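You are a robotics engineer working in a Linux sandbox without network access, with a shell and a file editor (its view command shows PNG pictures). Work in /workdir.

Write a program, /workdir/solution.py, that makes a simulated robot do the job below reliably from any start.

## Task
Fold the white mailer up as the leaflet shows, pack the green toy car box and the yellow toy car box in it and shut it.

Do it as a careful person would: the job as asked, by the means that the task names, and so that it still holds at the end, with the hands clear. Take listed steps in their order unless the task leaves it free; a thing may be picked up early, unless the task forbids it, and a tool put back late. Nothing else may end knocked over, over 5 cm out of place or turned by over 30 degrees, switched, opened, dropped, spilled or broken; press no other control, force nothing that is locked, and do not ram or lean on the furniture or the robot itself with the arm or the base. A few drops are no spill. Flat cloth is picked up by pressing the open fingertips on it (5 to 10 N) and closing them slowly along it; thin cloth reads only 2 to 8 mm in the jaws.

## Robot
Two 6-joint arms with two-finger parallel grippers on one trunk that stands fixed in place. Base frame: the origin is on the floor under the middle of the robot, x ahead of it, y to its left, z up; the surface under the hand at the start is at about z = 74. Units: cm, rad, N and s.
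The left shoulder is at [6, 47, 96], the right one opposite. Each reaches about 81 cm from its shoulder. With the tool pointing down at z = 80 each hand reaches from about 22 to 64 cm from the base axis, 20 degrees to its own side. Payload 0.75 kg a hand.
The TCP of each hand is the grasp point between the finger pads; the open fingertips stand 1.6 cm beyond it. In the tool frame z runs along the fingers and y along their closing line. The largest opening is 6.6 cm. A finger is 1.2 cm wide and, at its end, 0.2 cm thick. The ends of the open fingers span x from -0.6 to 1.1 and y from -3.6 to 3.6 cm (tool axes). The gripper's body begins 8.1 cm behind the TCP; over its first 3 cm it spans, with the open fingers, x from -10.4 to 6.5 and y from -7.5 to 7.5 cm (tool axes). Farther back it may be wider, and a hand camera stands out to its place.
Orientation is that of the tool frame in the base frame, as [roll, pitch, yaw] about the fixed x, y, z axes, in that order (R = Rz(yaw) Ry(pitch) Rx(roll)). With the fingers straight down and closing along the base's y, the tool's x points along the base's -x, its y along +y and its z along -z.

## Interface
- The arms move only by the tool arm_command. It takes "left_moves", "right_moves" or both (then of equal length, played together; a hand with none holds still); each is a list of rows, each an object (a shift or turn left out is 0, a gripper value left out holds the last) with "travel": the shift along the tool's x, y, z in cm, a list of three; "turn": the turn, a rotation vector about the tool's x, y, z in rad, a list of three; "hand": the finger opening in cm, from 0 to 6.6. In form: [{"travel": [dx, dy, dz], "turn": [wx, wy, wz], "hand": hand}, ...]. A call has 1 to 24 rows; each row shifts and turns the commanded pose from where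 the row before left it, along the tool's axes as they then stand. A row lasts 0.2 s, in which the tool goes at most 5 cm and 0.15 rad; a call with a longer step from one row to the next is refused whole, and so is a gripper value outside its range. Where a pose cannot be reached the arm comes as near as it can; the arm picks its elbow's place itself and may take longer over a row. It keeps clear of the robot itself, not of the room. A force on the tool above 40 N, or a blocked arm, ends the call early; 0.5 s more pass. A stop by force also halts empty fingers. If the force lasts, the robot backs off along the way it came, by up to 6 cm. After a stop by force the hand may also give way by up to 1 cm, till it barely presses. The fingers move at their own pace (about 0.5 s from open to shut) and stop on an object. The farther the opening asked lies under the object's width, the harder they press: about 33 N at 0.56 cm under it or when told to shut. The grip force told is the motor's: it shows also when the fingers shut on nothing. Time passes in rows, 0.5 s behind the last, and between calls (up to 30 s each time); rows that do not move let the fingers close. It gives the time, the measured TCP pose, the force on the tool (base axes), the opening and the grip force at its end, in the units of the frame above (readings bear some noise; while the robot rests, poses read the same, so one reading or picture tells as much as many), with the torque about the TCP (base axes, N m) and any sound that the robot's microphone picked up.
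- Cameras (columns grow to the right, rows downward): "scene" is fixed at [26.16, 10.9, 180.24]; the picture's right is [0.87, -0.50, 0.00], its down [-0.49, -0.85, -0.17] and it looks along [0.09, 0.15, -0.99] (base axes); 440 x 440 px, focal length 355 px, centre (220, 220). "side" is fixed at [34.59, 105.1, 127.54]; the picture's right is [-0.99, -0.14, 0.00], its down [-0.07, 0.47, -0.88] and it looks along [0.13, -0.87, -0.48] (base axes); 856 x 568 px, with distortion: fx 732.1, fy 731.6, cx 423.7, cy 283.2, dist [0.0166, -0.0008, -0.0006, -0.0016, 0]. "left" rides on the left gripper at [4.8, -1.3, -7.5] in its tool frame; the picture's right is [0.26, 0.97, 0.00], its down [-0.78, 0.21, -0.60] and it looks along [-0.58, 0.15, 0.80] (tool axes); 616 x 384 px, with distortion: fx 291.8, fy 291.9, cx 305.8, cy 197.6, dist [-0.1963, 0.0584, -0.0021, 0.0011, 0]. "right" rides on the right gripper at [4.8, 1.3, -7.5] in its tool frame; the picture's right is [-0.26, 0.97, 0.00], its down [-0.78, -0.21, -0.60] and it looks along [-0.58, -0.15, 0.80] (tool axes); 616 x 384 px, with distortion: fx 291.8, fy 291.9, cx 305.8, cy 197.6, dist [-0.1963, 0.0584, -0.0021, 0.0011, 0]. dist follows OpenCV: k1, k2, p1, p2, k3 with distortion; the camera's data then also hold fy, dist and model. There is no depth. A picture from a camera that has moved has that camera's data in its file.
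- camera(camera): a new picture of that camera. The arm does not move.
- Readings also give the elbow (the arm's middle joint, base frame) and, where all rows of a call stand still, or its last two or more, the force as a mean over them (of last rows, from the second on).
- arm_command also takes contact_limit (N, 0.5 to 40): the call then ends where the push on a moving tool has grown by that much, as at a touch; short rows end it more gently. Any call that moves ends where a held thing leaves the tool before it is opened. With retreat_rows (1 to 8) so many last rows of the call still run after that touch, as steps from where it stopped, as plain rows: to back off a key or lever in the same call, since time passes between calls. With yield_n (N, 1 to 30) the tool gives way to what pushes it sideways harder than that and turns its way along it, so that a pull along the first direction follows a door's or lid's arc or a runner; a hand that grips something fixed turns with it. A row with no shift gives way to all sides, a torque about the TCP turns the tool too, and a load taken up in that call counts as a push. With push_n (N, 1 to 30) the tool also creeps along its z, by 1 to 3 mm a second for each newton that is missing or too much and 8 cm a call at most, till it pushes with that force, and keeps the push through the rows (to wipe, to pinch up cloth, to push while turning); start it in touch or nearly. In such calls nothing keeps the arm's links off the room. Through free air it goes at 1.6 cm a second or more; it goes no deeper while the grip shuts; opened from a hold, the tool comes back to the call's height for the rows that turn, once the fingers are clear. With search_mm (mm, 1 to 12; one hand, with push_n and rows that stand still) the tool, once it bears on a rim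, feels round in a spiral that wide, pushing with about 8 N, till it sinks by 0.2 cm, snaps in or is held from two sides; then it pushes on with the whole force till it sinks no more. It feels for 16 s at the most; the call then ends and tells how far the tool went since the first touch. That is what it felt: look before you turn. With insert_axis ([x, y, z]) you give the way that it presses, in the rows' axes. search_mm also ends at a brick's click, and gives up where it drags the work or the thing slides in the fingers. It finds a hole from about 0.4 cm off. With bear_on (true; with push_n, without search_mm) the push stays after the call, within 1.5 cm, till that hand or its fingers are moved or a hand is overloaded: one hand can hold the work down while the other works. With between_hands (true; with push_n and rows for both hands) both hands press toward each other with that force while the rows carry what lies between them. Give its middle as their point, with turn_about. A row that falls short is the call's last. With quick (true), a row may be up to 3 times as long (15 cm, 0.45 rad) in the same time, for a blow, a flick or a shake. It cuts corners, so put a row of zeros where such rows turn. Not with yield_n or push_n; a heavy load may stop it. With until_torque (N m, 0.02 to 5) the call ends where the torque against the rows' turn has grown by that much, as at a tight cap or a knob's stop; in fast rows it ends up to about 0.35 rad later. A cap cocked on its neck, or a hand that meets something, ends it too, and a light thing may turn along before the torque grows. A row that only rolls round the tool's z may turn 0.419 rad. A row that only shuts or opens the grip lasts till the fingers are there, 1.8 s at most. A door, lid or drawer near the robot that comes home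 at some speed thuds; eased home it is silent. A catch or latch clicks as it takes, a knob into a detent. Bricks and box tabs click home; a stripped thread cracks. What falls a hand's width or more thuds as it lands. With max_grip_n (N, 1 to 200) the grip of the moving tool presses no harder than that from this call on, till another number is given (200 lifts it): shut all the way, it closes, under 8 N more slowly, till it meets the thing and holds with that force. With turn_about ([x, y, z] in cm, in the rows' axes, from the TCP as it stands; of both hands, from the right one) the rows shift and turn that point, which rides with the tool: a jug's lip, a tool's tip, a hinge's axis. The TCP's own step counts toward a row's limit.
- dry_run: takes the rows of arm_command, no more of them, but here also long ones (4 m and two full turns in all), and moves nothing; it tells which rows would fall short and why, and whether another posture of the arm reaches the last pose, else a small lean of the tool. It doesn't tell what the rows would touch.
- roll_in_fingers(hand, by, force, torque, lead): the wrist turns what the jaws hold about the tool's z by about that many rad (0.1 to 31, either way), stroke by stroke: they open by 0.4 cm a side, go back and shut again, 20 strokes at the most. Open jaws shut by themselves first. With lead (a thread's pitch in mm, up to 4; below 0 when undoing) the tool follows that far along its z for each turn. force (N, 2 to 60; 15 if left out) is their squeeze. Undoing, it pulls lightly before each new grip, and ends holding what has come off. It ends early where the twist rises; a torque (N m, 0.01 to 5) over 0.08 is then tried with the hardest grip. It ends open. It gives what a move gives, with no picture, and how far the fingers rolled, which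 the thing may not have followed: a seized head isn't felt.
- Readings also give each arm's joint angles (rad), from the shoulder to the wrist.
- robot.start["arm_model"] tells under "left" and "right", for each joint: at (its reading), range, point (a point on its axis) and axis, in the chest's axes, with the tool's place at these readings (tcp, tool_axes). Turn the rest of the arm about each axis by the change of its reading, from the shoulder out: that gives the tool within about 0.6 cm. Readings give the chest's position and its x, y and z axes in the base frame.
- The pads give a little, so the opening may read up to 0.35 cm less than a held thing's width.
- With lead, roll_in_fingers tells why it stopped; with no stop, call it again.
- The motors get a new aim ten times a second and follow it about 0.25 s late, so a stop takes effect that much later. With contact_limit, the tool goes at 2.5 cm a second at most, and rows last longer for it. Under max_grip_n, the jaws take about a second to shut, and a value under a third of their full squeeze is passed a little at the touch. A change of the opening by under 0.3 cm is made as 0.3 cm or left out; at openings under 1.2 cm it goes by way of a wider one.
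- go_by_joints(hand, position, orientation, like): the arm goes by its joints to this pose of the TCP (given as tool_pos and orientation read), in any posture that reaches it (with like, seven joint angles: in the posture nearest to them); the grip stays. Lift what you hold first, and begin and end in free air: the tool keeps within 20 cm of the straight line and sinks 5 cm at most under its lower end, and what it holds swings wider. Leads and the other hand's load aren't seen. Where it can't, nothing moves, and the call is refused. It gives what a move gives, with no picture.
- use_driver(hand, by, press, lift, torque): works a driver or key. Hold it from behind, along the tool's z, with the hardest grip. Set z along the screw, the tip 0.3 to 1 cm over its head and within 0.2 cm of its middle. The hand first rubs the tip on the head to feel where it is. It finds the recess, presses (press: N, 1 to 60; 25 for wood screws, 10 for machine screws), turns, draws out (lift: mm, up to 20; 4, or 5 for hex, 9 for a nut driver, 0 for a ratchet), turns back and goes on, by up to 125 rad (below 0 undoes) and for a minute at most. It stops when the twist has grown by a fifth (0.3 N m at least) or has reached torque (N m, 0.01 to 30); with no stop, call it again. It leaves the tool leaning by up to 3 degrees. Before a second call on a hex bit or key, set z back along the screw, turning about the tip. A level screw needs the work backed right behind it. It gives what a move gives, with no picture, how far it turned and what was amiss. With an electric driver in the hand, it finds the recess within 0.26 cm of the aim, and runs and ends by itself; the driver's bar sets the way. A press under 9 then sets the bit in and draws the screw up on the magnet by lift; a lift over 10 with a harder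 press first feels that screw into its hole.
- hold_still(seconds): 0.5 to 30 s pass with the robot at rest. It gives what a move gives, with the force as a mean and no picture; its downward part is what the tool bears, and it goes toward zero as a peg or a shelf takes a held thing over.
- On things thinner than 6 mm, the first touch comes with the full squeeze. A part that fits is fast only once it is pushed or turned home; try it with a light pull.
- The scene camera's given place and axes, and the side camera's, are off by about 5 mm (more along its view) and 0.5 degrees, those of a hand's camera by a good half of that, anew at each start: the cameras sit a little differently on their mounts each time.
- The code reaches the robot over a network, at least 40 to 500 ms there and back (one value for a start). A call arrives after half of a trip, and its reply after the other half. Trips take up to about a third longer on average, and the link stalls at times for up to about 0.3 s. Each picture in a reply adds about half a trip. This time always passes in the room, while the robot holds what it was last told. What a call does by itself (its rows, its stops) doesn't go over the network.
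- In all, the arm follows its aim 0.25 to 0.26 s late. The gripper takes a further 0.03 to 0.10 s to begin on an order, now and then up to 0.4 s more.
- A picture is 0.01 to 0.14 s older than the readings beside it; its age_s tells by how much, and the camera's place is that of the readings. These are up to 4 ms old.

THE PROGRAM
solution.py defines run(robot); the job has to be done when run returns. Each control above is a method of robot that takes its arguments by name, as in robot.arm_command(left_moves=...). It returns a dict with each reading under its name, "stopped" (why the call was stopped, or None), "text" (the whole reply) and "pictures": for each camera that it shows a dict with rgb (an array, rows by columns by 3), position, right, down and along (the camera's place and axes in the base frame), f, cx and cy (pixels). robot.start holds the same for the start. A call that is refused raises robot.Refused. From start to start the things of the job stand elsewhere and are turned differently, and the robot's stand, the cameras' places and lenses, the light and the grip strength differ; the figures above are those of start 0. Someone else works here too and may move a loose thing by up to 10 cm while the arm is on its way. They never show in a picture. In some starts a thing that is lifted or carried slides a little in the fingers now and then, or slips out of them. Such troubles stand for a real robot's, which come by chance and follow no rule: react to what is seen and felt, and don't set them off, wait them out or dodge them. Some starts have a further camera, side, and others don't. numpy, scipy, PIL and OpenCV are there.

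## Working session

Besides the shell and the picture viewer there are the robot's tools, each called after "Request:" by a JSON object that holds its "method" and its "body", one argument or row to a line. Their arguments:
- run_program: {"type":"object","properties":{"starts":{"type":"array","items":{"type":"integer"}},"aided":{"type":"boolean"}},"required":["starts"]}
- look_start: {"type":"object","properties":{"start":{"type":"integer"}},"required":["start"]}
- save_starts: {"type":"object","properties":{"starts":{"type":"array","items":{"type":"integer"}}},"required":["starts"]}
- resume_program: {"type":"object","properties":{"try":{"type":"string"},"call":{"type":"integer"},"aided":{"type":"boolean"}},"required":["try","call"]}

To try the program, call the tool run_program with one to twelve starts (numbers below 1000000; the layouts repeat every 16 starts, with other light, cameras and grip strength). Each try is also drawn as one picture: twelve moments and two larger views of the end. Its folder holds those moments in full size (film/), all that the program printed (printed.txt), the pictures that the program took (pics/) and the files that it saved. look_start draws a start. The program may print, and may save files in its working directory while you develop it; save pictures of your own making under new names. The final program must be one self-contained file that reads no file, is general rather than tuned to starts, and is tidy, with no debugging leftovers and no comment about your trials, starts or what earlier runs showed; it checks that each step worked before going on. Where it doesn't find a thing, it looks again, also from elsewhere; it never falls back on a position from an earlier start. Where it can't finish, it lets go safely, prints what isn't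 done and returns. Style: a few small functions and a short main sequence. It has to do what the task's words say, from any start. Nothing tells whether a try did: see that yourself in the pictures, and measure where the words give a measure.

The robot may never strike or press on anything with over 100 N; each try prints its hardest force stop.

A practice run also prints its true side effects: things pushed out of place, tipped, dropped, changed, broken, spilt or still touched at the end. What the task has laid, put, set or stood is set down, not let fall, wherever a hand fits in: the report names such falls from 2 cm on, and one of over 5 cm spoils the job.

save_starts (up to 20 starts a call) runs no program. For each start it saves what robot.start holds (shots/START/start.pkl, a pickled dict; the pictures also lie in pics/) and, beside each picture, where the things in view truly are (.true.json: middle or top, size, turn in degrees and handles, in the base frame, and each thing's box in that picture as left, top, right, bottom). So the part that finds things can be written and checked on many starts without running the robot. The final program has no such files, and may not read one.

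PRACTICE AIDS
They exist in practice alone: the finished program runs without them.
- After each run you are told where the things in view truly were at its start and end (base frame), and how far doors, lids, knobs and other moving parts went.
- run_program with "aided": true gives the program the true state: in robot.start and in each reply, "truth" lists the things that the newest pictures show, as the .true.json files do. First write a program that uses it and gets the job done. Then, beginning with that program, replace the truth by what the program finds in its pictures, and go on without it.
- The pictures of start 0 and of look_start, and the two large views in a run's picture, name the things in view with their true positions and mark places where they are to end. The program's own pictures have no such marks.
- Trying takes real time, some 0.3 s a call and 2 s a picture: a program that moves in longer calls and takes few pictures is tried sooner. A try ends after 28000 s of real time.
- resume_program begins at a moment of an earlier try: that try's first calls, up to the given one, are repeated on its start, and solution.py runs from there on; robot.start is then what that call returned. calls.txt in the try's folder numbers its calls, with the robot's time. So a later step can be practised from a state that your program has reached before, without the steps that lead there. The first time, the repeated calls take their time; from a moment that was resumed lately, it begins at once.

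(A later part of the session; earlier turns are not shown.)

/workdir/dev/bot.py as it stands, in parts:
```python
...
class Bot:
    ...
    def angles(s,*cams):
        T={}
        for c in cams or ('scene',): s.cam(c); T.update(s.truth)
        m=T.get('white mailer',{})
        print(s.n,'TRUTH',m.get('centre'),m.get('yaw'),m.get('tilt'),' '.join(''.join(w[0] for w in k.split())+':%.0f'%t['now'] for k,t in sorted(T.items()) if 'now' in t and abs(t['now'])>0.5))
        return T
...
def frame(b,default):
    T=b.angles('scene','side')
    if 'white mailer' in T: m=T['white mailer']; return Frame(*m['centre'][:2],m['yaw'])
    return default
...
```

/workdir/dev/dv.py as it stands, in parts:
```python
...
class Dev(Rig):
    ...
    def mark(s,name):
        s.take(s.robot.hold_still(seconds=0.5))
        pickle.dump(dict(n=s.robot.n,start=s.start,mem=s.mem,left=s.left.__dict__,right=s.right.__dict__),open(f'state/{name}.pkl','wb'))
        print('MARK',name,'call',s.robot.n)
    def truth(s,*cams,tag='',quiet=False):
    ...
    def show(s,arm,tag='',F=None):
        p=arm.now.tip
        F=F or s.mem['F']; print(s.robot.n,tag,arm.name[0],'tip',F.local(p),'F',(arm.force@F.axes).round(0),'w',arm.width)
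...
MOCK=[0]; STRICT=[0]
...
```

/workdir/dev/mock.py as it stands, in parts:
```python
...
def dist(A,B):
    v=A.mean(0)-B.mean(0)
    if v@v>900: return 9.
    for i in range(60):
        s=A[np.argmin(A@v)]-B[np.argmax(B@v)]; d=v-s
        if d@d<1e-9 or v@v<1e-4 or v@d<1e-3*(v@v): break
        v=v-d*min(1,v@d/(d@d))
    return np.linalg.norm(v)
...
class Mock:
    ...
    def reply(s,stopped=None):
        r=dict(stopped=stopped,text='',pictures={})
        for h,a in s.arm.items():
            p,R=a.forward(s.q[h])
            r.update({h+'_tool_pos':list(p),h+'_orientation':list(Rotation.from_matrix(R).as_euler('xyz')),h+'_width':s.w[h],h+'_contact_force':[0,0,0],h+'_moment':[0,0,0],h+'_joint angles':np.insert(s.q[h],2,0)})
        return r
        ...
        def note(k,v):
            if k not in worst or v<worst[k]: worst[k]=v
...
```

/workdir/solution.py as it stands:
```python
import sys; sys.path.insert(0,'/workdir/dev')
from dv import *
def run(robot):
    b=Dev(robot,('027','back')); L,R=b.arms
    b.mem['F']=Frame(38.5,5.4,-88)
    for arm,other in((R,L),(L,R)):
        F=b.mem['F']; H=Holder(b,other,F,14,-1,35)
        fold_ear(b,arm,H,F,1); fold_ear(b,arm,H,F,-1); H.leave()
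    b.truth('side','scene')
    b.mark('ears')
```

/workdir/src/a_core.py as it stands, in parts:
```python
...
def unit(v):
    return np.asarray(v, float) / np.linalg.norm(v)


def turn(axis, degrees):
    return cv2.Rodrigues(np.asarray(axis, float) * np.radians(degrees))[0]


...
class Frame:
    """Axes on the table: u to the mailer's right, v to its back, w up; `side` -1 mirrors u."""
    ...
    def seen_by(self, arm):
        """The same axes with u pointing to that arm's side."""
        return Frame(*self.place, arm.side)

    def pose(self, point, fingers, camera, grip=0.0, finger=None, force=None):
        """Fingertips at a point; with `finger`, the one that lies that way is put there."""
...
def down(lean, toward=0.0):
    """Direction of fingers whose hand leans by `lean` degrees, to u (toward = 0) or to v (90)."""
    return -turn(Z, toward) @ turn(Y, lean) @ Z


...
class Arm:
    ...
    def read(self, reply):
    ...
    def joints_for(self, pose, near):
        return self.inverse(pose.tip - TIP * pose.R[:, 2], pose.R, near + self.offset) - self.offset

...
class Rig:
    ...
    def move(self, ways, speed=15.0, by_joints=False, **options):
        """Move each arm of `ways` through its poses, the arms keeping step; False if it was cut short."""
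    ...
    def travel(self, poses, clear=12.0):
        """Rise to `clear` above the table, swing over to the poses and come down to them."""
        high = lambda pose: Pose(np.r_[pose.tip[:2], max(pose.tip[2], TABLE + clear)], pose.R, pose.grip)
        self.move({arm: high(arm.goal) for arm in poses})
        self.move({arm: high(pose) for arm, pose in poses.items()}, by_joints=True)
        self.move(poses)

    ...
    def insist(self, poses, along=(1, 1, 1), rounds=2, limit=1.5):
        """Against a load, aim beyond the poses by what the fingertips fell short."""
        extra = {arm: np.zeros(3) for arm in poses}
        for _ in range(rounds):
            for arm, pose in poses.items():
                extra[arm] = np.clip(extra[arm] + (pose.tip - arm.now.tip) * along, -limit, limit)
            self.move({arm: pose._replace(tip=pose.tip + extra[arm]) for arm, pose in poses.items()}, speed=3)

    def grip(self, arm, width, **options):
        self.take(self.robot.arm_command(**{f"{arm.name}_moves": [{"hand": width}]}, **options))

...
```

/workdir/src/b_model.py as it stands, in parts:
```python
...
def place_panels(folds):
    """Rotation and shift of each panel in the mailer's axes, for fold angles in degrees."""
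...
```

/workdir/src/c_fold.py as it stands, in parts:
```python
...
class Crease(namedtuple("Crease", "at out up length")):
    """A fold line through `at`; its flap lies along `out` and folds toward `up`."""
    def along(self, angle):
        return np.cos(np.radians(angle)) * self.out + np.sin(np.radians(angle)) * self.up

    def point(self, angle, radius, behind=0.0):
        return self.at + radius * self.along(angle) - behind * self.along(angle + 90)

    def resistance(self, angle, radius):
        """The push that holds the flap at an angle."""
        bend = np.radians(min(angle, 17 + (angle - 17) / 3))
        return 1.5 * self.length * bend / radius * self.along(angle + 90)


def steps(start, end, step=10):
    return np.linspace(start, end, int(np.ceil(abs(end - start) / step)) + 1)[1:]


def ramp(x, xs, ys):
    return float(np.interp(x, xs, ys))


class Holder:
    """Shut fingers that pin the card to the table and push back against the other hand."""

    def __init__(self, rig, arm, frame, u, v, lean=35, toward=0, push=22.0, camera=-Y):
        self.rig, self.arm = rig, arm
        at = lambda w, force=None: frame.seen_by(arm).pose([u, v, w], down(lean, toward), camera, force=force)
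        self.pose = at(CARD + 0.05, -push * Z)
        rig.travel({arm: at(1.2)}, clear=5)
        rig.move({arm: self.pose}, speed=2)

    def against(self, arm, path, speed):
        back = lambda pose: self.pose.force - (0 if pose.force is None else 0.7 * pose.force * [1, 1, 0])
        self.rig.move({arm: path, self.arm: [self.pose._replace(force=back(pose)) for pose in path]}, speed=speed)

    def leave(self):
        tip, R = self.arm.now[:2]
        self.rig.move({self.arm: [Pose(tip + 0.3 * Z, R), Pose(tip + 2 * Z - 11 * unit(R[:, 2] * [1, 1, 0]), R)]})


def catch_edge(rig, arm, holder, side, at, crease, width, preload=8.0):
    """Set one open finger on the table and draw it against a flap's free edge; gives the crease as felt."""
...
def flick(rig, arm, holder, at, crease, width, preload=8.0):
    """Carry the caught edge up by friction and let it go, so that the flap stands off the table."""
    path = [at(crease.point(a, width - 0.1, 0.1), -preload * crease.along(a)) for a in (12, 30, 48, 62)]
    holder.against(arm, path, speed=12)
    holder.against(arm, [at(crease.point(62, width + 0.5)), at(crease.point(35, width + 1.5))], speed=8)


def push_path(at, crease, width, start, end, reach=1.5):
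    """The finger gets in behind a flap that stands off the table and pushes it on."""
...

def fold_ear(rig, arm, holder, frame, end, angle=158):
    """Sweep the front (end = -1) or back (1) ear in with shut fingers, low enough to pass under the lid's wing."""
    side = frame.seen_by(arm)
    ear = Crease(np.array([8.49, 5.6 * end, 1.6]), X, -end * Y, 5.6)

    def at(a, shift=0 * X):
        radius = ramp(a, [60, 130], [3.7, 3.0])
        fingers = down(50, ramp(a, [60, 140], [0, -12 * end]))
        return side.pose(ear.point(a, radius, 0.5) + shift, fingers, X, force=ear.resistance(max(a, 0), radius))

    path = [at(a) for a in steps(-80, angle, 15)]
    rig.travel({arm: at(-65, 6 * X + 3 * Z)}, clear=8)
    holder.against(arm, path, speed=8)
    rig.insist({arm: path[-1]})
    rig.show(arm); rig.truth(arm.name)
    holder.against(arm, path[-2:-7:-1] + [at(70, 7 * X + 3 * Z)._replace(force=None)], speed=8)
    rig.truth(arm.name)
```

View /workdir/start0/pics/000_side.png

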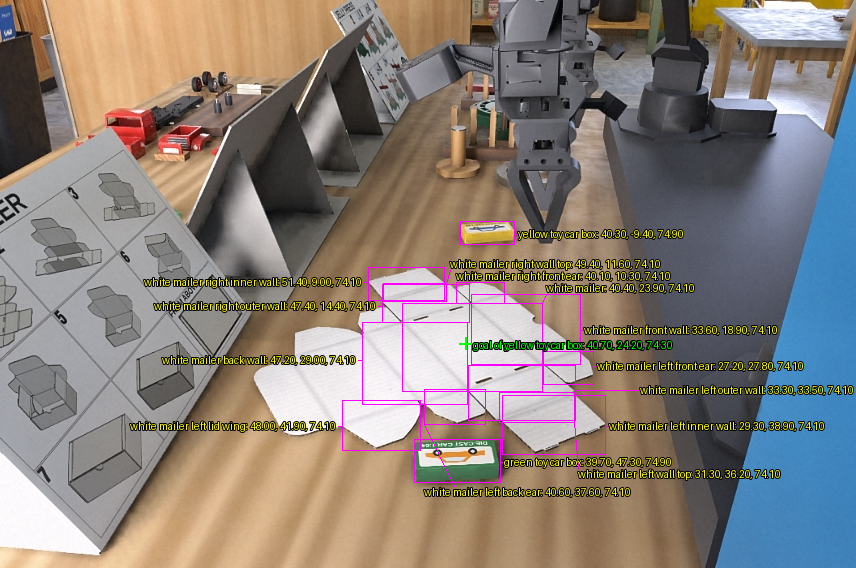

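```bash
cd /workdir && cat dev/mock.py dev/tr.py dev/mont.py dev/lib.py && cat runs/029_start14/printed.txt && ls runs/029_start14 runs/029_start14/pics
```

```text
"""Offline check of a solution.py: reach, joint limits, table, platform and hand-hand clearance."""
import sys,os,pickle,itertools; sys.path.insert(0,'/workdir/dev')
from dv import *
import dv
def box(x,y,z): return np.array(list(itertools.product(x,y,z)),float)
def parts(h,w):
    g=w/2; P=[]
    for s in(1,-1):
        P.append(np.vstack([box((-.55,.6),(s*g,s*(g+.2)),(1.6,)),box((-2.9,2.9),(s*(g+.4),s*(g+2.7)),(-4.7,)),box((-2,2),(s*(g+.6),s*(g+2.7)),(-7.7,))]))
    P.append(np.vstack([box((-1.8,1.8),(-7.5,7.5),(-7.7,-10.4)),box((-3.2,3.2),(-1.5,1.5),(-10.4,))]))
    s=-1 if h=='left' else 1
    P.append(np.vstack([box((4.2,6.5),(s*.2,s*2.5),(-7.2,-9.6)),box((2,),(0,),(-9,))]))
    P.append(np.vstack([box((-10.4,-6),(-2.3,2.3),(-9.5,-14)),box((-2,),(-1,1),(-13,))]))
    P.append(box((-2.6,2.6),(-2.8,2.8),(-10.4,-22.5)))
    return P
def dist(A,B):
    v=A.mean(0)-B.mean(0)
    if v@v>900: return 9.
    for i in range(60):
        s=A[np.argmin(A@v)]-B[np.argmax(B@v)]; d=v-s
        if d@d<1e-9 or v@v<1e-4 or v@d<1e-3*(v@v): break
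        v=v-d*min(1,v@d/(d@d))
    return np.linalg.norm(v)
def plat(P):
    return min(dist(P,box((-5,16.9),(y-10,y+10),(70,83))) for y in [P[:,1].mean()])
class Refused(Exception): pass
class Mock:
    Refused=Refused
    def __init__(s,start,state=None):
        s.start=start; s.arm={h:Arm(h,start) for h in('left','right')}; s.n=0
        if state:
            for h,a in s.arm.items(): a.__dict__.update(state[h])
            s.n=state['n']
        s.c={h:a.command.copy() for h,a in s.arm.items()}; s.q={h:a.q.copy() for h,a in s.arm.items()}; s.w={h:a.width for h,a in s.arm.items()}; s.rig=None; s.rows=0
    def world(s,h):
        a=s.arm[h]; q=s.q[h]+(getattr(s.rig,h).offset if s.rig else 0)
        p,R=a.forward(q); P=[x@R.T+p for x in parts(h,s.w[h])]
        pl=chain(q)[2]@a.mirror; e,w=pl[2],pl[3]; d=(e-w)/30; cube=box((-2.2,2.2),(-2.2,2.2),(-2.2,2.2))
        P.append(np.vstack([cube+w+d*2,cube*1.2+w+d*10,cube*.8+e]))
        return P
    def reply(s,stopped=None):
        r=dict(stopped=stopped,text='',pictures={})
        for h,a in s.arm.items():
            p,R=a.forward(s.q[h])
            r.update({h+'_tool_pos':list(p),h+'_orientation':list(Rotation.from_matrix(R).as_euler('xyz')),h+'_width':s.w[h],h+'_contact_force':[0,0,0],h+'_moment':[0,0,0],h+'_joint angles':np.insert(s.q[h],2,0)})
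        return r
    def arm_command(s,left_moves=None,right_moves=None,**kw):
        M={h:m for h,m in(('left',left_moves),('right',right_moves)) if m}; worst={}; s.n+=1
        def note(k,v):
            if k not in worst or v<worst[k]: worst[k]=v
        for i in range(len(next(iter(M.values())))):
            s.rows+=1
            for h,m in M.items():
                a=s.arm[h]; p,R=a.forward(s.c[h]); row=dict(travel=[0,0,0],turn=[0,0,0])|m[i]
                note(h[0]+' step',min(5-np.linalg.norm(row['travel']),(.15-np.linalg.norm(row['turn']))*10))
                q=a.inverse(p+R@row['travel'],R@spin(row['turn']),s.c[h]); s.w[h]=row.get('hand',s.w[h])
                m_=np.minimum(q-JOINT_LOW,JOINT_HIGH-q); note(h[0]+' joint%d'%m_.argmin(),m_.min()*10-0.3); note(h[0]+' sing',abs(q[4])*10-1.5); note(h[0]+' jump',0.5-np.abs(q-s.c[h]).max())
                s.c[h]=q; sag=a.lead(q,0*q,np.zeros(3)); f=a.lead(q,1+0*q,np.zeros(3))-sag
                s.q[h]=row.get('_q',s.q[h])
            W={h:s.world(h) for h in s.c}
            for h in M:
                note(h[0]+' table',min(x[:,2].min() for x in W[h][2:])-74.3-0.7)
                note(h[0]+' plat',min(plat(x) for x in W[h])-1.5)
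            note('hands',min(dist(a,b) for a in W['left'] for b in W['right'])-1.0)
        bad={k:round(float(v),1) for k,v in worst.items() if v<0}
        if bad: print(s.n,'** MOCK',bad)
        return s.reply()
    def hold_still(s,**kw): s.n+=1; return s.reply()
    def camera(s,camera): s.n+=1; return dict(stopped=None,truth=[],pictures={camera:s.start['pictures'].get(camera)})
if __name__=='__main__':
    src=open('/workdir/solution.py').read(); m=re.search(r"Dev\(robot,\('(\w+)','(\w+)'\)",src)
    if m:
        st=pickle.load(open(glob.glob(f'/workdir/runs/{m[1]}*')[0]+f'/state/{m[2]}.pkl','rb')); M=Mock(st['start'],st)
    else: M=Mock(pickle.load(open(f'/workdir/shots/{sys.argv[1] if len(sys.argv)>1 else 14}/start.pkl','rb')))
    os.makedirs('/tmp/mock',exist_ok=True); os.chdir('/tmp/mock'); open('log.pkl','w').close()
    r0=dv.Arm.row; dv.Arm.row=lambda a,q,*k:dict(r0(a,q,*k),_q=q)
    i0=dv.Dev.__init__
    def init(s,*a,**k): i0(s,*a,**k); M.rig=s
    dv.Dev.__init__=init; dv.Dev.show=lambda *a,**k:None; dv.Dev.truth=lambda s,*c,**k:([s.look(x) for x in c or('scene',)],{})[1]; dv.MOCK[0]=1
    ns={}; exec(src,ns); ns['run'](M); print('mock done',M.n,'calls',M.rows,'rows')
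"""trace of tips: tr.py run state_run mark x y yaw [from to]"""
import sys; sys.path.insert(0,'/workdir/dev')
from dv import *
a=sys.argv; st=pickle.load(open(glob.glob(glob.glob(f'/workdir/runs/{a[1]}*')[0]+'/state/*.pkl')[0],'rb'))
L=readlog(a[1]); F=Frame(*map(float,a[2:5])); lo,hi=(int(a[5]),int(a[6])) if len(a)>5 else (0,9999)
A={h:Arm(h,st['start']) for h in('left','right')}
for h in A: A[h].offset=st[h]['offset']
for l in L:
    if l['kind']!='arm_command' or not lo<=l['n']<=hi: continue
    o=''
    for h,m in A.items():
        m.read(l['r'])
        if h+'_moves' in l['kw']:
            p=m.now; y=p.R[:,1]*m.width/2
            o+=f" {h[0]}{len(l['kw'][h+'_moves'])} {F.local(p.tip+y)} {F.local(p.tip-y) if m.width>1 else ''} F {(m.force@F.axes).round(0)}"
    print(l['n'],o)
import sys,glob,cv2,numpy as np
# usage: mont.py run cam[,cam] cols [x0 y0 x1 y1 scale] [from:to]
run=sorted(glob.glob(f'/workdir/runs/{sys.argv[1]}*'))[-1] if sys.argv[1]!='last' else sorted(glob.glob('/workdir/runs/*'))[-1]
cams=sys.argv[2].split(','); cols=int(sys.argv[3]); a=sys.argv[4:]
sl=slice(None)
if a and ':' in a[-1]: sl=slice(*[int(x) if x else None for x in a.pop().split(':')])
fs=[f for f in sorted(glob.glob(run+'/pics/*.png'),key=lambda f:int(f.split('/')[-1].split('_')[0])) if f[:-4].split('_')[-1] in cams and '/000_' not in f][sl]
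ims=[]
for f in fs:
    im=cv2.imread(f)
    if f[:-4].split('_')[-1] in('left','right'): im=im[::-1,::-1]
    if len(a)>=4: im=im[int(a[1]):int(a[3]),int(a[0]):int(a[2])]
    s=float(a[-1]) if len(a) in(1,5) else 1
    im=cv2.resize(im,None,fx=s,fy=s,interpolation=cv2.INTER_CUBIC if s>1 else cv2.INTER_AREA)
    cv2.putText(im,f.split('/')[-1][:-4],(3,14),0,0.5,(0,255,255),1); ims.append(im)
H=max(i.shape[0] for i in ims);W=max(i.shape[1] for i in ims)
out=np.zeros((H*((len(ims)+cols-1)//cols),W*min(cols,len(ims)),3),np.uint8)
for k,i in enumerate(ims): out[k//cols*H:k//cols*H+i.shape[0],k%cols*W:k%cols*W+i.shape[1]]=i
cv2.imwrite('/workdir/view/a.png',out); print(run,len(ims),out.shape)
import numpy as np, json, time
from scipy.spatial.transform import Rotation as Rot
np.set_printoptions(precision=2,suppress=True,linewidth=200)
D=np.diag([-1.,1,-1])
def rz(a): return Rot.from_euler('z',a,degrees=True).as_matrix()
def ry(a): return Rot.from_euler('y',a,degrees=True).as_matrix()
def rx(a): return Rot.from_euler('x',a,degrees=True).as_matrix()
def pose(r,h):
    return np.array(r[h+'_tool_pos'],float), Rot.from_euler('xyz', r[h+'_orientation']).as_matrix()
def rows_to(p,R,p1,R1,hand=None,step=3.0,astep=0.12,n=None):
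    w=Rot.from_matrix(R.T@R1).as_rotvec()
    if n is None: n=max(1,int(np.ceil(max(np.linalg.norm(p1-p)/step,np.linalg.norm(w)/astep))))
    rows=[];Rc=R
    for i in range(n):
        row={'travel':[float(v) for v in Rc.T@(p1-p)/n],'turn':[float(v) for v in w/n]}
        if hand is not None: row['hand']=hand
        rows.append(row); Rc=Rc@Rot.from_rotvec(w/n).as_matrix()
    return rows
import cv2
def load_pic(path):
    c=json.load(open(path+'.json')); c['rgb']=cv2.imread(path+'.png')[...,::-1].copy(); return c
def camR(c):
    M=np.array([c['right'],c['down'],c['along']],float); U,_,Vt=np.linalg.svd(M); return U@Vt
def project(c,P,R=None,pos=None):
    R=camR(c) if R is None else R
    pos=np.array(c['position']) if pos is None else pos
    q=(np.asarray(P,float)-pos)@R.T
    z=np.maximum(q[...,2],1e-3)
    x,y=q[...,0]/z,q[...,1]/z
    if 'dist' in c:
        k1,k2,p1,p2,k3=c['dist']; r2=x*x+y*y; g=1+r2*(k1+r2*(k2+r2*k3))
        x,y=x*g+2*p1*x*y+p2*(r2+2*x*x), y*g+p1*(r2+2*y*y)+2*p2*x*y
    return np.stack([c['f']*x+c['cx'],c.get('fy',c['f'])*y+c['cy']],-1)
def rectify(c,pose3,ur=(-24,24),vr=(-14,30),res=25,z=74.3,R=None,pos=None):
    u=np.arange(ur[0],ur[1],1/res); v=np.arange(vr[1],vr[0],-1/res)
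    U,V=np.meshgrid(u,v); a=pose3[2]
    P=np.stack([pose3[0]+U*np.cos(a)-V*np.sin(a),pose3[1]+U*np.sin(a)+V*np.cos(a),0*U+z],-1)
    m=project(c,P,R,pos).astype(np.float32)
    return cv2.remap(c['rgb'],m[...,0],m[...,1],cv2.INTER_CUBIC)
def ray(c,px,R=None):
    R=camR(c) if R is None else R
    K=np.array([[c['f'],0,c['cx']],[0,c.get('fy',c['f']),c['cy']],[0,0,1]])
    p=cv2.undistortPointsIter(np.array(px,float).reshape(-1,1,2),K,np.array(c.get('dist',np.zeros(5)),float),None,None,(3,30,1e-6)).reshape(-1,2)
    return np.c_[p,np.ones(len(p))]@R
def hit(c,px,val=74.,ax=2):
    d=ray(c,px); o=np.array(c['position']); return o+d*((val-o[ax])/d[:,ax])[:,None]
121  r tip [6.17 4.17 1.55] F [ 1. -1. -4.] w 0.0
122  T [38.5, 5.4, 74.4] -88.0 2 bw:73 lbe:-10 lfe:-35 low:2 lwt:1 rbe:159 rfe:-35
124  T [38.5, 5.4, 74.2] -88.0  lbe:-10 lfe:-35 lwt:1 rbe:90 rfe:-35 rlw:1
130  r tip [ 6.   -4.04  1.47] F [-4.  5. -5.] w 0.0
131  T [43.7, 7.5, 74.2] -69.0  bw:74 fw:85 lbe:-10 lfe:-34 lwt:1 rbe:90 rfe:-55
133  T [43.7, 7.5, 74.2] -69.0  bw:74 fw:85 lbe:-10 lfe:-34 lwt:1 rfe:-55
Traceback (most recent call last):
  File "solution.py", line 8, in run
    fold_ear(b,arm,H,F,1); fold_ear(b,arm,H,F,-1); H.leave()
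    ~~~~~~~~^^^^^^^^^^^^^
  File "/workdir/src/c_fold.py", line 150, in fold_ear
    holder.against(arm, path, speed=8)
    ~~~~~~~~~~~~~~^^^^^^^^^^^^^^^^^^^^
  File "/workdir/src/c_fold.py", line 42, in against
    self.rig.move({arm: path, self.arm: [self.pose._replace(force=back(pose)) for pose in path]}, speed=speed)
    ~~~~~~~~~~~~~^^^^^^^^^^^^^^^^^^^^^^^^^^^^^^^^^^^^^^^^^^^^^^^^^^^^^^^^^^^^^^^^^^^^^^^^^^^^^^^^^^^^^^^^^^^^^
  File "/workdir/src/a_core.py", line 227, in move
    tracks[arm] += self.leg(arm, tracks[arm][-1], a, b, count, by_joints)
                   ~~~~~~~~^^^^^^^^^^^^^^^^^^^^^^^^^^^^^^^^^^^^^^^^^^^^^^
  File "/workdir/src/a_core.py", line 250, in leg
    raise Failure(f"the {arm.name} arm cannot reach {b.tip.round()} {q.round(2)}")
dv.Failure: the left arm cannot reach [44. 15. 76.] [ 0.58  0.63  2.1   2.29  0.52 -3.05]
runs/029_start14:
calls.txt
film
film.png
log.pkl
pics
printed.txt
solution.py
state

runs/029_start14/pics:
153_right.json
153_right.png
156_right.json
156_right.png
164_right.json
164_right.png
166_right.json
166_right.png
```

View /workdir/runs/029_start14/film.png

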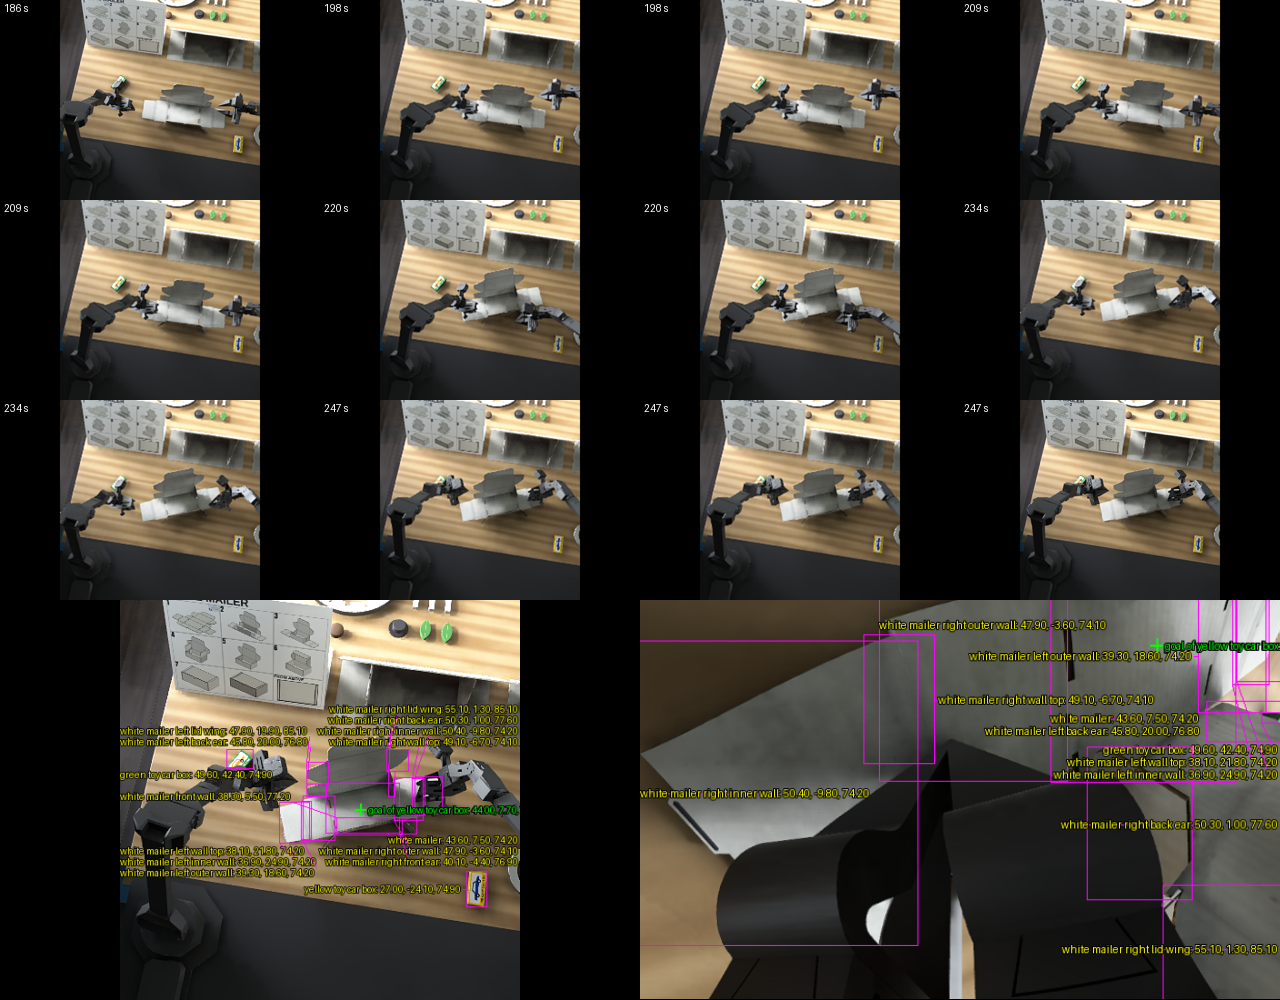

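```bash
cd /workdir && python3 - <<'E'
import re
s=open('dev/mock.py').read()
s=s.replace("""            note('hands',""","""            fo=s.rig.mem.get('folds') if s.rig else None
            if fo is not None:
                C=cards(s.rig.mem['F'],fo)
                for h in M:
                    for pn,x in zip(NAMES,W[h]):
                        for cn,c in C.items():
                            if (x.min(0)>c.max(0)+1).any() or (c.min(0)>x.max(0)+1).any(): continue
                            d=dist(x,c)
                            if d<0.4: hits.setdefault(f"{h[0]}{pn}-{cn}",[]).append((i,d))
            note('hands',""")
s=s.replace("worst={}; s.n+=1","worst={}; hits={}; s.n+=1")
s=s.replace("""        return s.reply()
    def hold""","""        if hits: print(s.n,'** MOCK card',' '.join(f"{k}[{v[0][0]}-{v[-1][0]}]{min(d for _,d in v):.1f}" for k,v in hits.items()),'of',i+1)
        return s.reply()
    def hold""")
s=s.replace("class Refused","""NAMES=['f','f','rail','cam','d405','body','arm']
def cards(F,folds):
    C={}
    for n,(R,t) in place_panels(folds).items():
        if folds.get(n,0) is None or n=='base' or n in folds.get('skip',()): continue
        P=np.array([[u,v,w] for u,v in PANELS[n].outline for w in(0,CARD)])@R.T+t
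        if P[:,2].max()>0.5: C[''.join(w[0] for w in n.split())+('g' if 'wing' in n else '')]=F(P)
    return C
class Refused""")
open('dev/mock.py','w').write(s)
s=open('dev/dv.py').read()
s+='''
ABBR={''.join(w[0] for w in n.split())+('g' if 'wing' in n else ''):n for n in PANELS}
def fo(skip='',**k): return dict({ABBR[a]:v for a,v in k.items()},skip=[ABBR[a] for a in skip.split()])
'''
open('dev/dv.py','w').write(s)
E
cat > solution.py <<'E'
import sys; sys.path.insert(0,'/workdir/dev')
from dv import *
def run(robot):
    b=Dev(robot,('027','back')); L,R=b.arms
    b.mem['F']=Frame(38.5,5.4,-88)
    b.mem['folds']=fo(fw=85,bw=81,lfe=-35,rfe=-35,lbe=-10,rbe=-6)
    for arm,other in((R,L),(L,R)):
        F=b.mem['F']; H=Holder(b,other,F,14,-1,35)
        fold_ear(b,arm,H,F,1); fold_ear(b,arm,H,F,-1); H.leave()
    b.truth('side','scene')
    b.mark('ears')
E
python3 dev/mock.py | grep -i 'mock\|fail\|error'; python3 - <<'E'
import json
t=json.load(open('/workdir/shots/14/pics/000_scene.true.json')) if False else None
import glob
f=glob.glob('/workdir/shots/14/**/*scene*.true.json',recursive=True)[0]
for x in json.load(open(f))[:5] if isinstance(json.load(open(f)),list) else [json.load(open(f))]: print(str(x)[:700])
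E
```

```text
119 ** MOCK card rf-rbe[6-9]0.0 rrail-rwg[17-19]0.0 of 20
120 ** MOCK card rrail-rwg[0-0]0.0 of 1
121 ** MOCK card rrail-rwg[0-0]0.0 of 1
123 ** MOCK card rrail-rwg[0-1]0.0 of 11
128 ** MOCK card rf-rfe[2-7]0.0 of 20
142 ** MOCK card lf-lbe[4-9]0.0 lrail-lwg[17-19]0.0 of 20
143 ** MOCK card lrail-lwg[0-0]0.0 of 1
144 ** MOCK card lrail-lwg[0-0]0.0 of 1
146 ** MOCK card lrail-lwg[0-1]0.0 of 11
151 ** MOCK card lf-lfe[2-7]0.0 of 20
mock done 160 calls 274 rows
{'time_s': 0.0, 'things': [{'name': 'white mailer', 'centre': [32.3, 14.4, 74.1], 'size': [17.6, 10.8, 0.3], 'yaw': -96.0, 'tilt': 0, 'foot_top_z': [74.0, 74.3], 'box': [189, 239, 273, 303]}, {'name': 'green toy car box', 'centre': [49.6, 42.4, 74.9], 'size': [8.5, 4.0, 1.8], 'yaw': -28.0, 'tilt': 0, 'foot_top_z': [74.0, 75.8], 'box': [111, 165, 145, 202]}, {'name': 'white mailer inside', 'top': [32.7, 14.4, 74.3], 'size': [13.2, 8.1], 'yaw': -96.0}, {'name': 'yellow toy car box', 'centre': [38.9, -11.4, 74.9], 'size': [8.5, 4.0, 1.8], 'yaw': 20.0, 'tilt': 0, 'foot_top_z': [74.0, 75.8], 'box': [333, 255, 355, 279]}, {'name': 'white mailer right inner wall', 'centre': [30.2, -4.1, 74.1], 'han
```

```bash
cd /workdir && cat > dev/qs.py <<'E'
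import sys; sys.path.insert(0,'/workdir/dev')
from dv import *
st=pickle.load(open('/workdir/shots/14/start.pkl','rb'))
A=[Arm(h,st) for h in('right','left')]
def qs(tag,point,fingers,camera,F=Frame(38,5,-90)):
    print(tag.ljust(28),*[a.joints_for(F.seen_by(a).pose(point,fingers,camera),POSTURE).round(1) for a in A])
E
python3 - <<'E'
import sys; sys.path.insert(0,'/workdir/dev')
from qs import *
for cam,n in((X,'X'),(Y,'Y'),(-Y,'-Y')):
    for p,t in(([12,11,1.6],0),([6,4,1.6],-12),([12,-12,1.6],0),([6,-4,1.6],12)):
        qs(f'{n} {p} {t}',p,down(55,t),cam)
E
```

```text
X [12, 11, 1.6] 0            [ 0.5  0.9  1.4  1.4  0.8 -2.1] [ 0.3  0.8  1.6  1.4  0.9 -2.3]
X [6, 4, 1.6] -12            [ 0.7  0.8  1.7  2.   0.6 -2.8] [ 0.5  0.7  2.   1.9  0.7 -3. ]
X [12, -12, 1.6] 0           [ 0.8  0.6  2.3  2.3  0.8 -2.9] [ 0.6  0.6  2.5  2.1  0.9 -3.1]
X [6, -4, 1.6] 12            [ 0.7  0.8  1.7  1.6  0.8 -2. ] [ 0.5  0.7  2.   1.6  0.9 -2.2]
Y [12, 11, 1.6] 0            [0.5 0.9 1.4 1.4 0.8 2.6] [0.3 0.8 1.6 1.4 0.9 2.4]
Y [6, 4, 1.6] -12            [0.7 0.8 1.7 2.  0.6 2.2] [0.5 0.7 2.  1.9 0.7 2. ]
Y [12, -12, 1.6] 0           [0.8 0.6 2.3 2.3 0.8 1.8] [0.6 0.6 2.5 2.1 0.9 1.6]
Y [6, -4, 1.6] 12            [0.7 0.8 1.7 1.6 0.8 2.5] [0.5 0.7 2.  1.6 0.9 2.2]
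-Y [12, 11, 1.6] 0           [ 0.5  0.9  1.4  1.4  0.8 -0.6] [ 0.3  0.8  1.6  1.4  0.9 -0.7]
-Y [6, 4, 1.6] -12           [ 0.7  0.8  1.7  2.   0.6 -1. ] [ 0.5  0.7  2.   1.9  0.7 -1.2]
-Y [12, -12, 1.6] 0          [ 0.8  0.6  2.3  2.3  0.8 -1.3] [ 0.6  0.6  2.5  2.1  0.9 -1.5]
-Y [6, -4, 1.6] 12           [ 0.7  0.8  1.7  1.6  0.8 -0.7] [ 0.5  0.7  2.   1.6  0.9 -0.9]
```

```bash
cd /workdir && python3 - <<'E'
import sys; sys.path.insert(0,'/workdir/dev')
from qs import *
def fing(out,front): return turn(Y,out)@turn(X,front)@-Z
for cam,n,fr in((-Y,'-Y',12),(-Y,'-Y',25),(-Y,'-Y',40),(Y,'Y',0),(Y+.4*X,'Y+',0)):
    for p,o in(([21,-2,1],10),([20,-2,4],35),([12,-2,8],35),([7,-2,5.5],25),([7.5,-2,3.5],12),([8.5,-2,2.5],-4)):
        qs(f'{n} {fr} {p} {o}',p,fing(o,fr),cam)
E
```

```text
-Y 12 [21, -2, 1] 10         [ 0.8  0.5  2.  -0.1  0.4  0.9] [0.6 0.4 2.3 0.1 0.2 0.5]
-Y 12 [20, -2, 4] 35         [ 0.7  0.4  2.2  1.7  0.3 -0.9] [ 0.4  0.3  2.4  1.6  0.5 -1.1]
-Y 12 [12, -2, 8] 35         [ 0.8  0.4  2.   1.   0.3 -0. ] [ 0.6  0.3  2.3  1.3  0.4 -0.6]
-Y 12 [7, -2, 5.5] 25        [1.  0.6 1.7 0.2 0.4 0.9] [0.8 0.4 2.  0.5 0.3 0.4]
-Y 12 [7.5, -2, 3.5] 12      [ 1.   0.7  1.5 -0.1  0.7  1.1] [ 0.9  0.5  1.9 -0.1  0.5  0.9]
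-Y 12 [8.5, -2, 2.5] -4      [ 1.1  0.8  1.3 -0.3  1.   1.2] [ 0.9  0.6  1.7 -0.3  0.8  1.1]
-Y 25 [21, -2, 1] 10         [ 0.9  0.5  2.1 -1.1  0.3  2. ] [ 0.7  0.4  2.4  1.2 -0.2 -0.5]
-Y 25 [20, -2, 4] 35         [ 0.8  0.4  2.3 -0.2 -0.3  1.2] [ 0.5  0.3  2.5  2.5  0.5 -1.9]
-Y 25 [12, -2, 8] 35         [ 0.9  0.4  2.1  0.5 -0.1  0.5] [ 0.7  0.2  2.4 -0.5 -0.2  1.4]
-Y 25 [7, -2, 5.5] 25        [ 1.1  0.6  1.8 -0.7  0.3  1.8] [ 0.9  0.4  2.1 -1.4  0.1  2.4]
-Y 25 [7.5, -2, 3.5] 12      [ 1.1  0.6  1.6 -0.6  0.5  1.6] [ 1.   0.5  2.  -0.8  0.3  1.7]
-Y 25 [8.5, -2, 2.5] -4      [ 1.1  0.8  1.4 -0.6  0.9  1.5] [ 1.   0.5  1.9 -0.7  0.7  1.6]
-Y 40 [21, -2, 1] 10         [ 1.1  0.5  2.2 -1.8  0.5  2.8] [ 0.8  0.4  2.5 -2.3  0.6 -3.1]
-Y 40 [20, -2, 4] 35         [ 0.9  0.5  2.4 -2.7  0.6 -2.5] [ 0.7  0.4  2.6 -3.1  0.8 -2.3]
-Y 40 [12, -2, 8] 35         [ 1.1  0.4  2.1 -2.1  0.4 -2.9] [ 0.9  0.3  2.4 -2.6  0.5 -2.6]
-Y 40 [7, -2, 5.5] 25        [ 1.2  0.6  1.8 -1.5  0.5  2.7] [ 1.   0.4  2.2 -2.   0.5  3.1]
-Y 40 [7.5, -2, 3.5] 12      [ 1.2  0.7  1.7 -1.2  0.6  2.2] [ 1.1  0.5  2.1 -1.6  0.5  2.6]
-Y 40 [8.5, -2, 2.5] -4      [ 1.2  0.8  1.5 -0.9  0.9  1.8] [ 1.1  0.6  2.  -1.2  0.7  2.1]
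Y 0 [21, -2, 1] 10           [ 0.7  0.5  1.9  0.2  0.6 -2.6] [ 0.5  0.4  2.1  0.3  0.5 -2.9]
Y 0 [20, -2, 4] 35           [0.6 0.5 2.1 1.2 0.6 2.7] [0.3 0.4 2.2 1.1 0.6 2.5]
Y 0 [12, -2, 8] 35           [ 0.7  0.5  1.9  0.9  0.6 -3.1] [0.5 0.3 2.1 1.  0.6 2.9]
Y 0 [7, -2, 5.5] 25          [ 0.9  0.6  1.6  0.5  0.7 -2.6] [ 0.7  0.5  1.9  0.6  0.6 -2.9]
Y 0 [7.5, -2, 3.5] 12        [ 0.9  0.7  1.4  0.2  0.9 -2.3] [ 0.8  0.5  1.8  0.2  0.7 -2.5]
Y 0 [8.5, -2, 2.5] -4        [ 1.   0.9  1.1 -0.   1.2 -2.1] [ 0.9  0.6  1.6 -0.1  1.  -2.2]
Y+ 0 [21, -2, 1] 10          [ 0.7  0.5  1.9  0.2  0.6 -2.2] [ 0.5  0.4  2.1  0.3  0.5 -2.5]
Y+ 0 [20, -2, 4] 35          [0.6 0.5 2.1 1.2 0.6 3. ] [0.3 0.4 2.2 1.1 0.6 2.8]
Y+ 0 [12, -2, 8] 35          [ 0.7  0.5  1.9  0.9  0.6 -2.8] [ 0.5  0.3  2.1  1.   0.6 -3.1]
Y+ 0 [7, -2, 5.5] 25         [ 0.9  0.6  1.6  0.5  0.7 -2.3] [ 0.7  0.5  1.9  0.6  0.6 -2.6]
Y+ 0 [7.5, -2, 3.5] 12       [ 0.9  0.7  1.4  0.2  0.9 -1.9] [ 0.8  0.5  1.8  0.2  0.7 -2.2]
Y+ 0 [8.5, -2, 2.5] -4       [ 1.   0.9  1.1 -0.   1.2 -1.8] [ 0.9  0.6  1.6 -0.1  1.  -1.9]
```

```bash
cd /workdir && python3 - <<'E'
s=open('src/c_fold.py').read()
i=s.index('def fold_ear')
s=s[:i]+'''def fold_ear(rig, arm, holder, frame, end, angle=163):
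    """Sweep the front (end = -1) or back (1) ear in with shut fingers, low enough to pass under the lid's wing."""
    side = frame.seen_by(arm)
    ear = Crease(np.array([8.49, 5.6 * end, 1.3]), X, -end * Y, 5.6)
    at = lambda point, a=0, force=None: side.pose(point, down(50, ramp(a, [60, 140], [0, -12 * end])), end * Y, force=force)

    def swept(a):
        behind = 0.27 + 0.5 * abs(np.cos(np.radians(a)))
        return at(ear.point(a, 3.3, behind), a, ear.resistance(a, 3.3))

    path = [swept(a) for a in steps(-15, angle, 15)]
    rig.travel({arm: at([11.5, 12.5 * end, 1.3] + 5 * X + 3 * Z)}, clear=8)
    holder.against(arm, [at([11, 12.5 * end, 1.3])] + path, speed=8)
    rig.insist({arm: path[-1]})
    rig.show(arm); rig.truth(arm.name)
    holder.against(arm, path[-2:-7:-1] + [at([18, 2 * end, 4])], speed=8)
    rig.truth(arm.name)


def side_points(outer, inner, reach, behind=0.14):
    """A point on the inner wall, `reach` from its hinge, with the outer wall and the roll at these angles."""
    wall = Crease(np.array([8.83, 0, 0.14]), X, Z, 11)
    top = wall.point(outer, 6.12) + 0.66 * wall.along(outer + inner / 2)
    return wall._replace(at=top).point(outer + inner, reach, behind)


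def fold_side(rig, arm, holder, frame):
    side = frame.seen_by(arm)
    at = lambda point, force=None, a=0: side.pose(point, down(ramp(a, [30, 120], [12, 24])), -Y, OPEN, X, force)
    flap = catch_edge(rig, arm, holder, side, at, Crease(np.array([15.61, -0.5, 0.14]), X, Z, 10), 5.7)
    flick(rig, arm, holder, at, flap, 5.7)
    rig.truth(arm.name)
    rig.move({arm: [at(flap.point(15, 6.9)), at(flap.point(3, 6.6))]}, speed=6)
    shift = flap.at - [15.61, 0, 0.14]
    path = push_path(at, flap, 5.7, 0, 50)
    path += [at(side_points(a, b, 4.2) + shift, flap.resistance(a + b, 6), a + b) for a, b in ((5, 65), (15, 80), (25, 90), (35, 100))]
    holder.against(arm, [at(flap.point(3, 5.7), -3 * X)] + path, speed=6)
    rig.truth(arm.name)
    holder.against(arm, [path[-2], path[-3], at([18.5, -0.5, 8], a=120), at([20, -0.5, 13], a=120)], speed=8)
    rig.truth(arm.name)
    rig.mark('side'+arm.name)
    roll_side(rig, arm, holder, frame)


def roll_side(rig, arm, holder, frame):
    side = frame.seen_by(arm)

    def jaws(point, lean, grip, force=None):
        return side.pose(np.array(point) - 2.4 * Y, turn(Y, lean) @ turn(X, 10) @ -Z, -Y, grip, -X, force)

    def astride(outer, inner, reach, height):
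        a = side_points(outer, inner, reach)
        b = Crease(np.array([8.83, 0, 0.14]), X, Z, 11).point(outer, height, 0.14)
        return jaws(a, np.degrees(np.arctan2(a[2] - b[2], b[0] - a[0])), np.linalg.norm(a - b), -1.5 * X - Z)

    rig.move({arm: [jaws([24, 0, 11], 30, 0), jaws([23.5, 0, 1.5], 35, 0)]})
    path = [jaws([20, 0, 2.3], 35, 0)]
    path += [jaws(side_points(a, b, s), 35, grip, -X) for a, b, s, grip in
             ((10, 45, 4, 0), (20, 60, 3.7, 1), (30, 75, 3.5, 3), (45, 85, 3.5, 5), (60, 90, 3.5, 6), (68, 95, 3.5, 5.4))]
    holder.against(arm, path, speed=5)
    rig.truth(arm.name,'side')
    for row in ((75, 100, 3.5, 4.3), (90, 110, 3.6, 3.3), (90, 140, 3.8, 2.5), (90, 165, 4, 2.2), (90, 180, 4, 2.2)):
        holder.against(arm, [astride(*row)], speed=3)
        rig.show(arm); rig.truth(arm.name)
    rig.grip(arm, 0, max_grip_n=20)
    rig.show(arm); rig.truth(arm.name,'side')
    rig.grip(arm, 3, max_grip_n=200)
    rig.move({arm: [jaws([7, 0, 2.3], 0, 3), jaws([7, -1, 9], 0, 3)]})
    rig.truth(arm.name,'side')
'''
s=s.replace('''    def leave(self):
        tip, R = self.arm.now[:2]
        self.rig.move({self.arm: [Pose(tip + 0.3 * Z, R), Pose(tip + 2 * Z - 11 * unit(R[:, 2] * [1, 1, 0]), R)]})''','''    def leave(self, rise=2.0):
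        tip, R = self.arm.now[:2]
        self.rig.move({self.arm: [Pose(tip + (rise - 1.7) * Z, R), Pose(tip + rise * Z - 11 * unit(R[:, 2] * [1, 1, 0]), R)]})''')
s=s.replace("push=22.0, camera=-Y):","push=22.0, camera=-Y, clear=5):").replace("rig.travel({arm: at(1.2)}, clear=5)","rig.travel({arm: at(1.2)}, clear)")
open('src/c_fold.py','w').write(s)
E
cat > solution.py <<'E'
import sys; sys.path.insert(0,'/workdir/dev')
from dv import *
def run(robot):
    b=Dev(robot,('027','back')); L,R=b.arms
    b.mem['F']=Frame(38.5,5.4,-88)
    b.mem['folds']=fo(fw=85,bw=81,lfe=-35,rfe=-35,lbe=-10,rbe=-6)
    for arm,other in((R,L),(L,R)):
        F=b.mem['F']; H=Holder(b,other,F,14,-1,35)
        fold_ear(b,arm,H,F,1); fold_ear(b,arm,H,F,-1); H.leave()
    b.truth('side','scene')
    b.mark('ears')
E
python3 dev/mock.py | grep -i 'mock\|fail\|error'
```

```text
120 ** MOCK card rf-rbe[6-9]0.0 of 19
130 ** MOCK card rf-rfe[5-6]0.0 rd405-rwg[17-18]0.0 of 19
131 ** MOCK card rd405-rwg[0-0]0.0 of 1
132 ** MOCK card rd405-rwg[0-0]0.0 of 1
134 ** MOCK card rd405-rwg[0-0]0.1 of 11
145 ** MOCK card lf-lbe[6-8]0.0 of 19
155 ** MOCK card lf-lfe[5-6]0.0 ld405-lwg[17-18]0.0 of 19
156 ** MOCK card ld405-lwg[0-0]0.0 of 1
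157 ** MOCK card ld405-lwg[0-0]0.0 of 1
159 ** MOCK card ld405-lwg[0-0]0.1 of 11
mock done 164 calls 353 rows
```

```bash
cd /workdir && python3 - <<'E'
s=open('src/c_fold.py').read()
s=s.replace("""    at = lambda point, a=0, force=None: side.pose(point, down(50, ramp(a, [60, 140], [0, -12 * end])), end * Y, force=force)
""","""    camera = Y if end > 0 else 0.5 * Z - Y
    at = lambda point, a=0, force=None: side.pose(point, down(50, ramp(a, [60, 140], [0, -12 * end])), camera, force=force)
""")
open('src/c_fold.py','w').write(s)
E
python3 dev/mock.py | grep -i 'mock\|fail\|error'
```

```text
120 ** MOCK card rf-rbe[6-9]0.0 of 19
130 ** MOCK card rf-rfe[5-18]0.0 rf-fw[18-18]0.3 of 19
131 ** MOCK card rf-fw[0-0]0.3 rf-rfe[0-0]0.3 of 1
132 ** MOCK card rf-fw[0-0]0.3 rf-rfe[0-0]0.3 of 1
145 ** MOCK card lf-lbe[6-8]0.0 of 19
155 ** MOCK card lf-lfe[5-18]0.0 lf-fw[18-18]0.3 of 19
156 ** MOCK card lf-fw[0-0]0.3 lf-lfe[0-0]0.3 of 1
157 ** MOCK card lf-fw[0-0]0.3 lf-lfe[0-0]0.3 of 1
mock done 164 calls 347 rows
```

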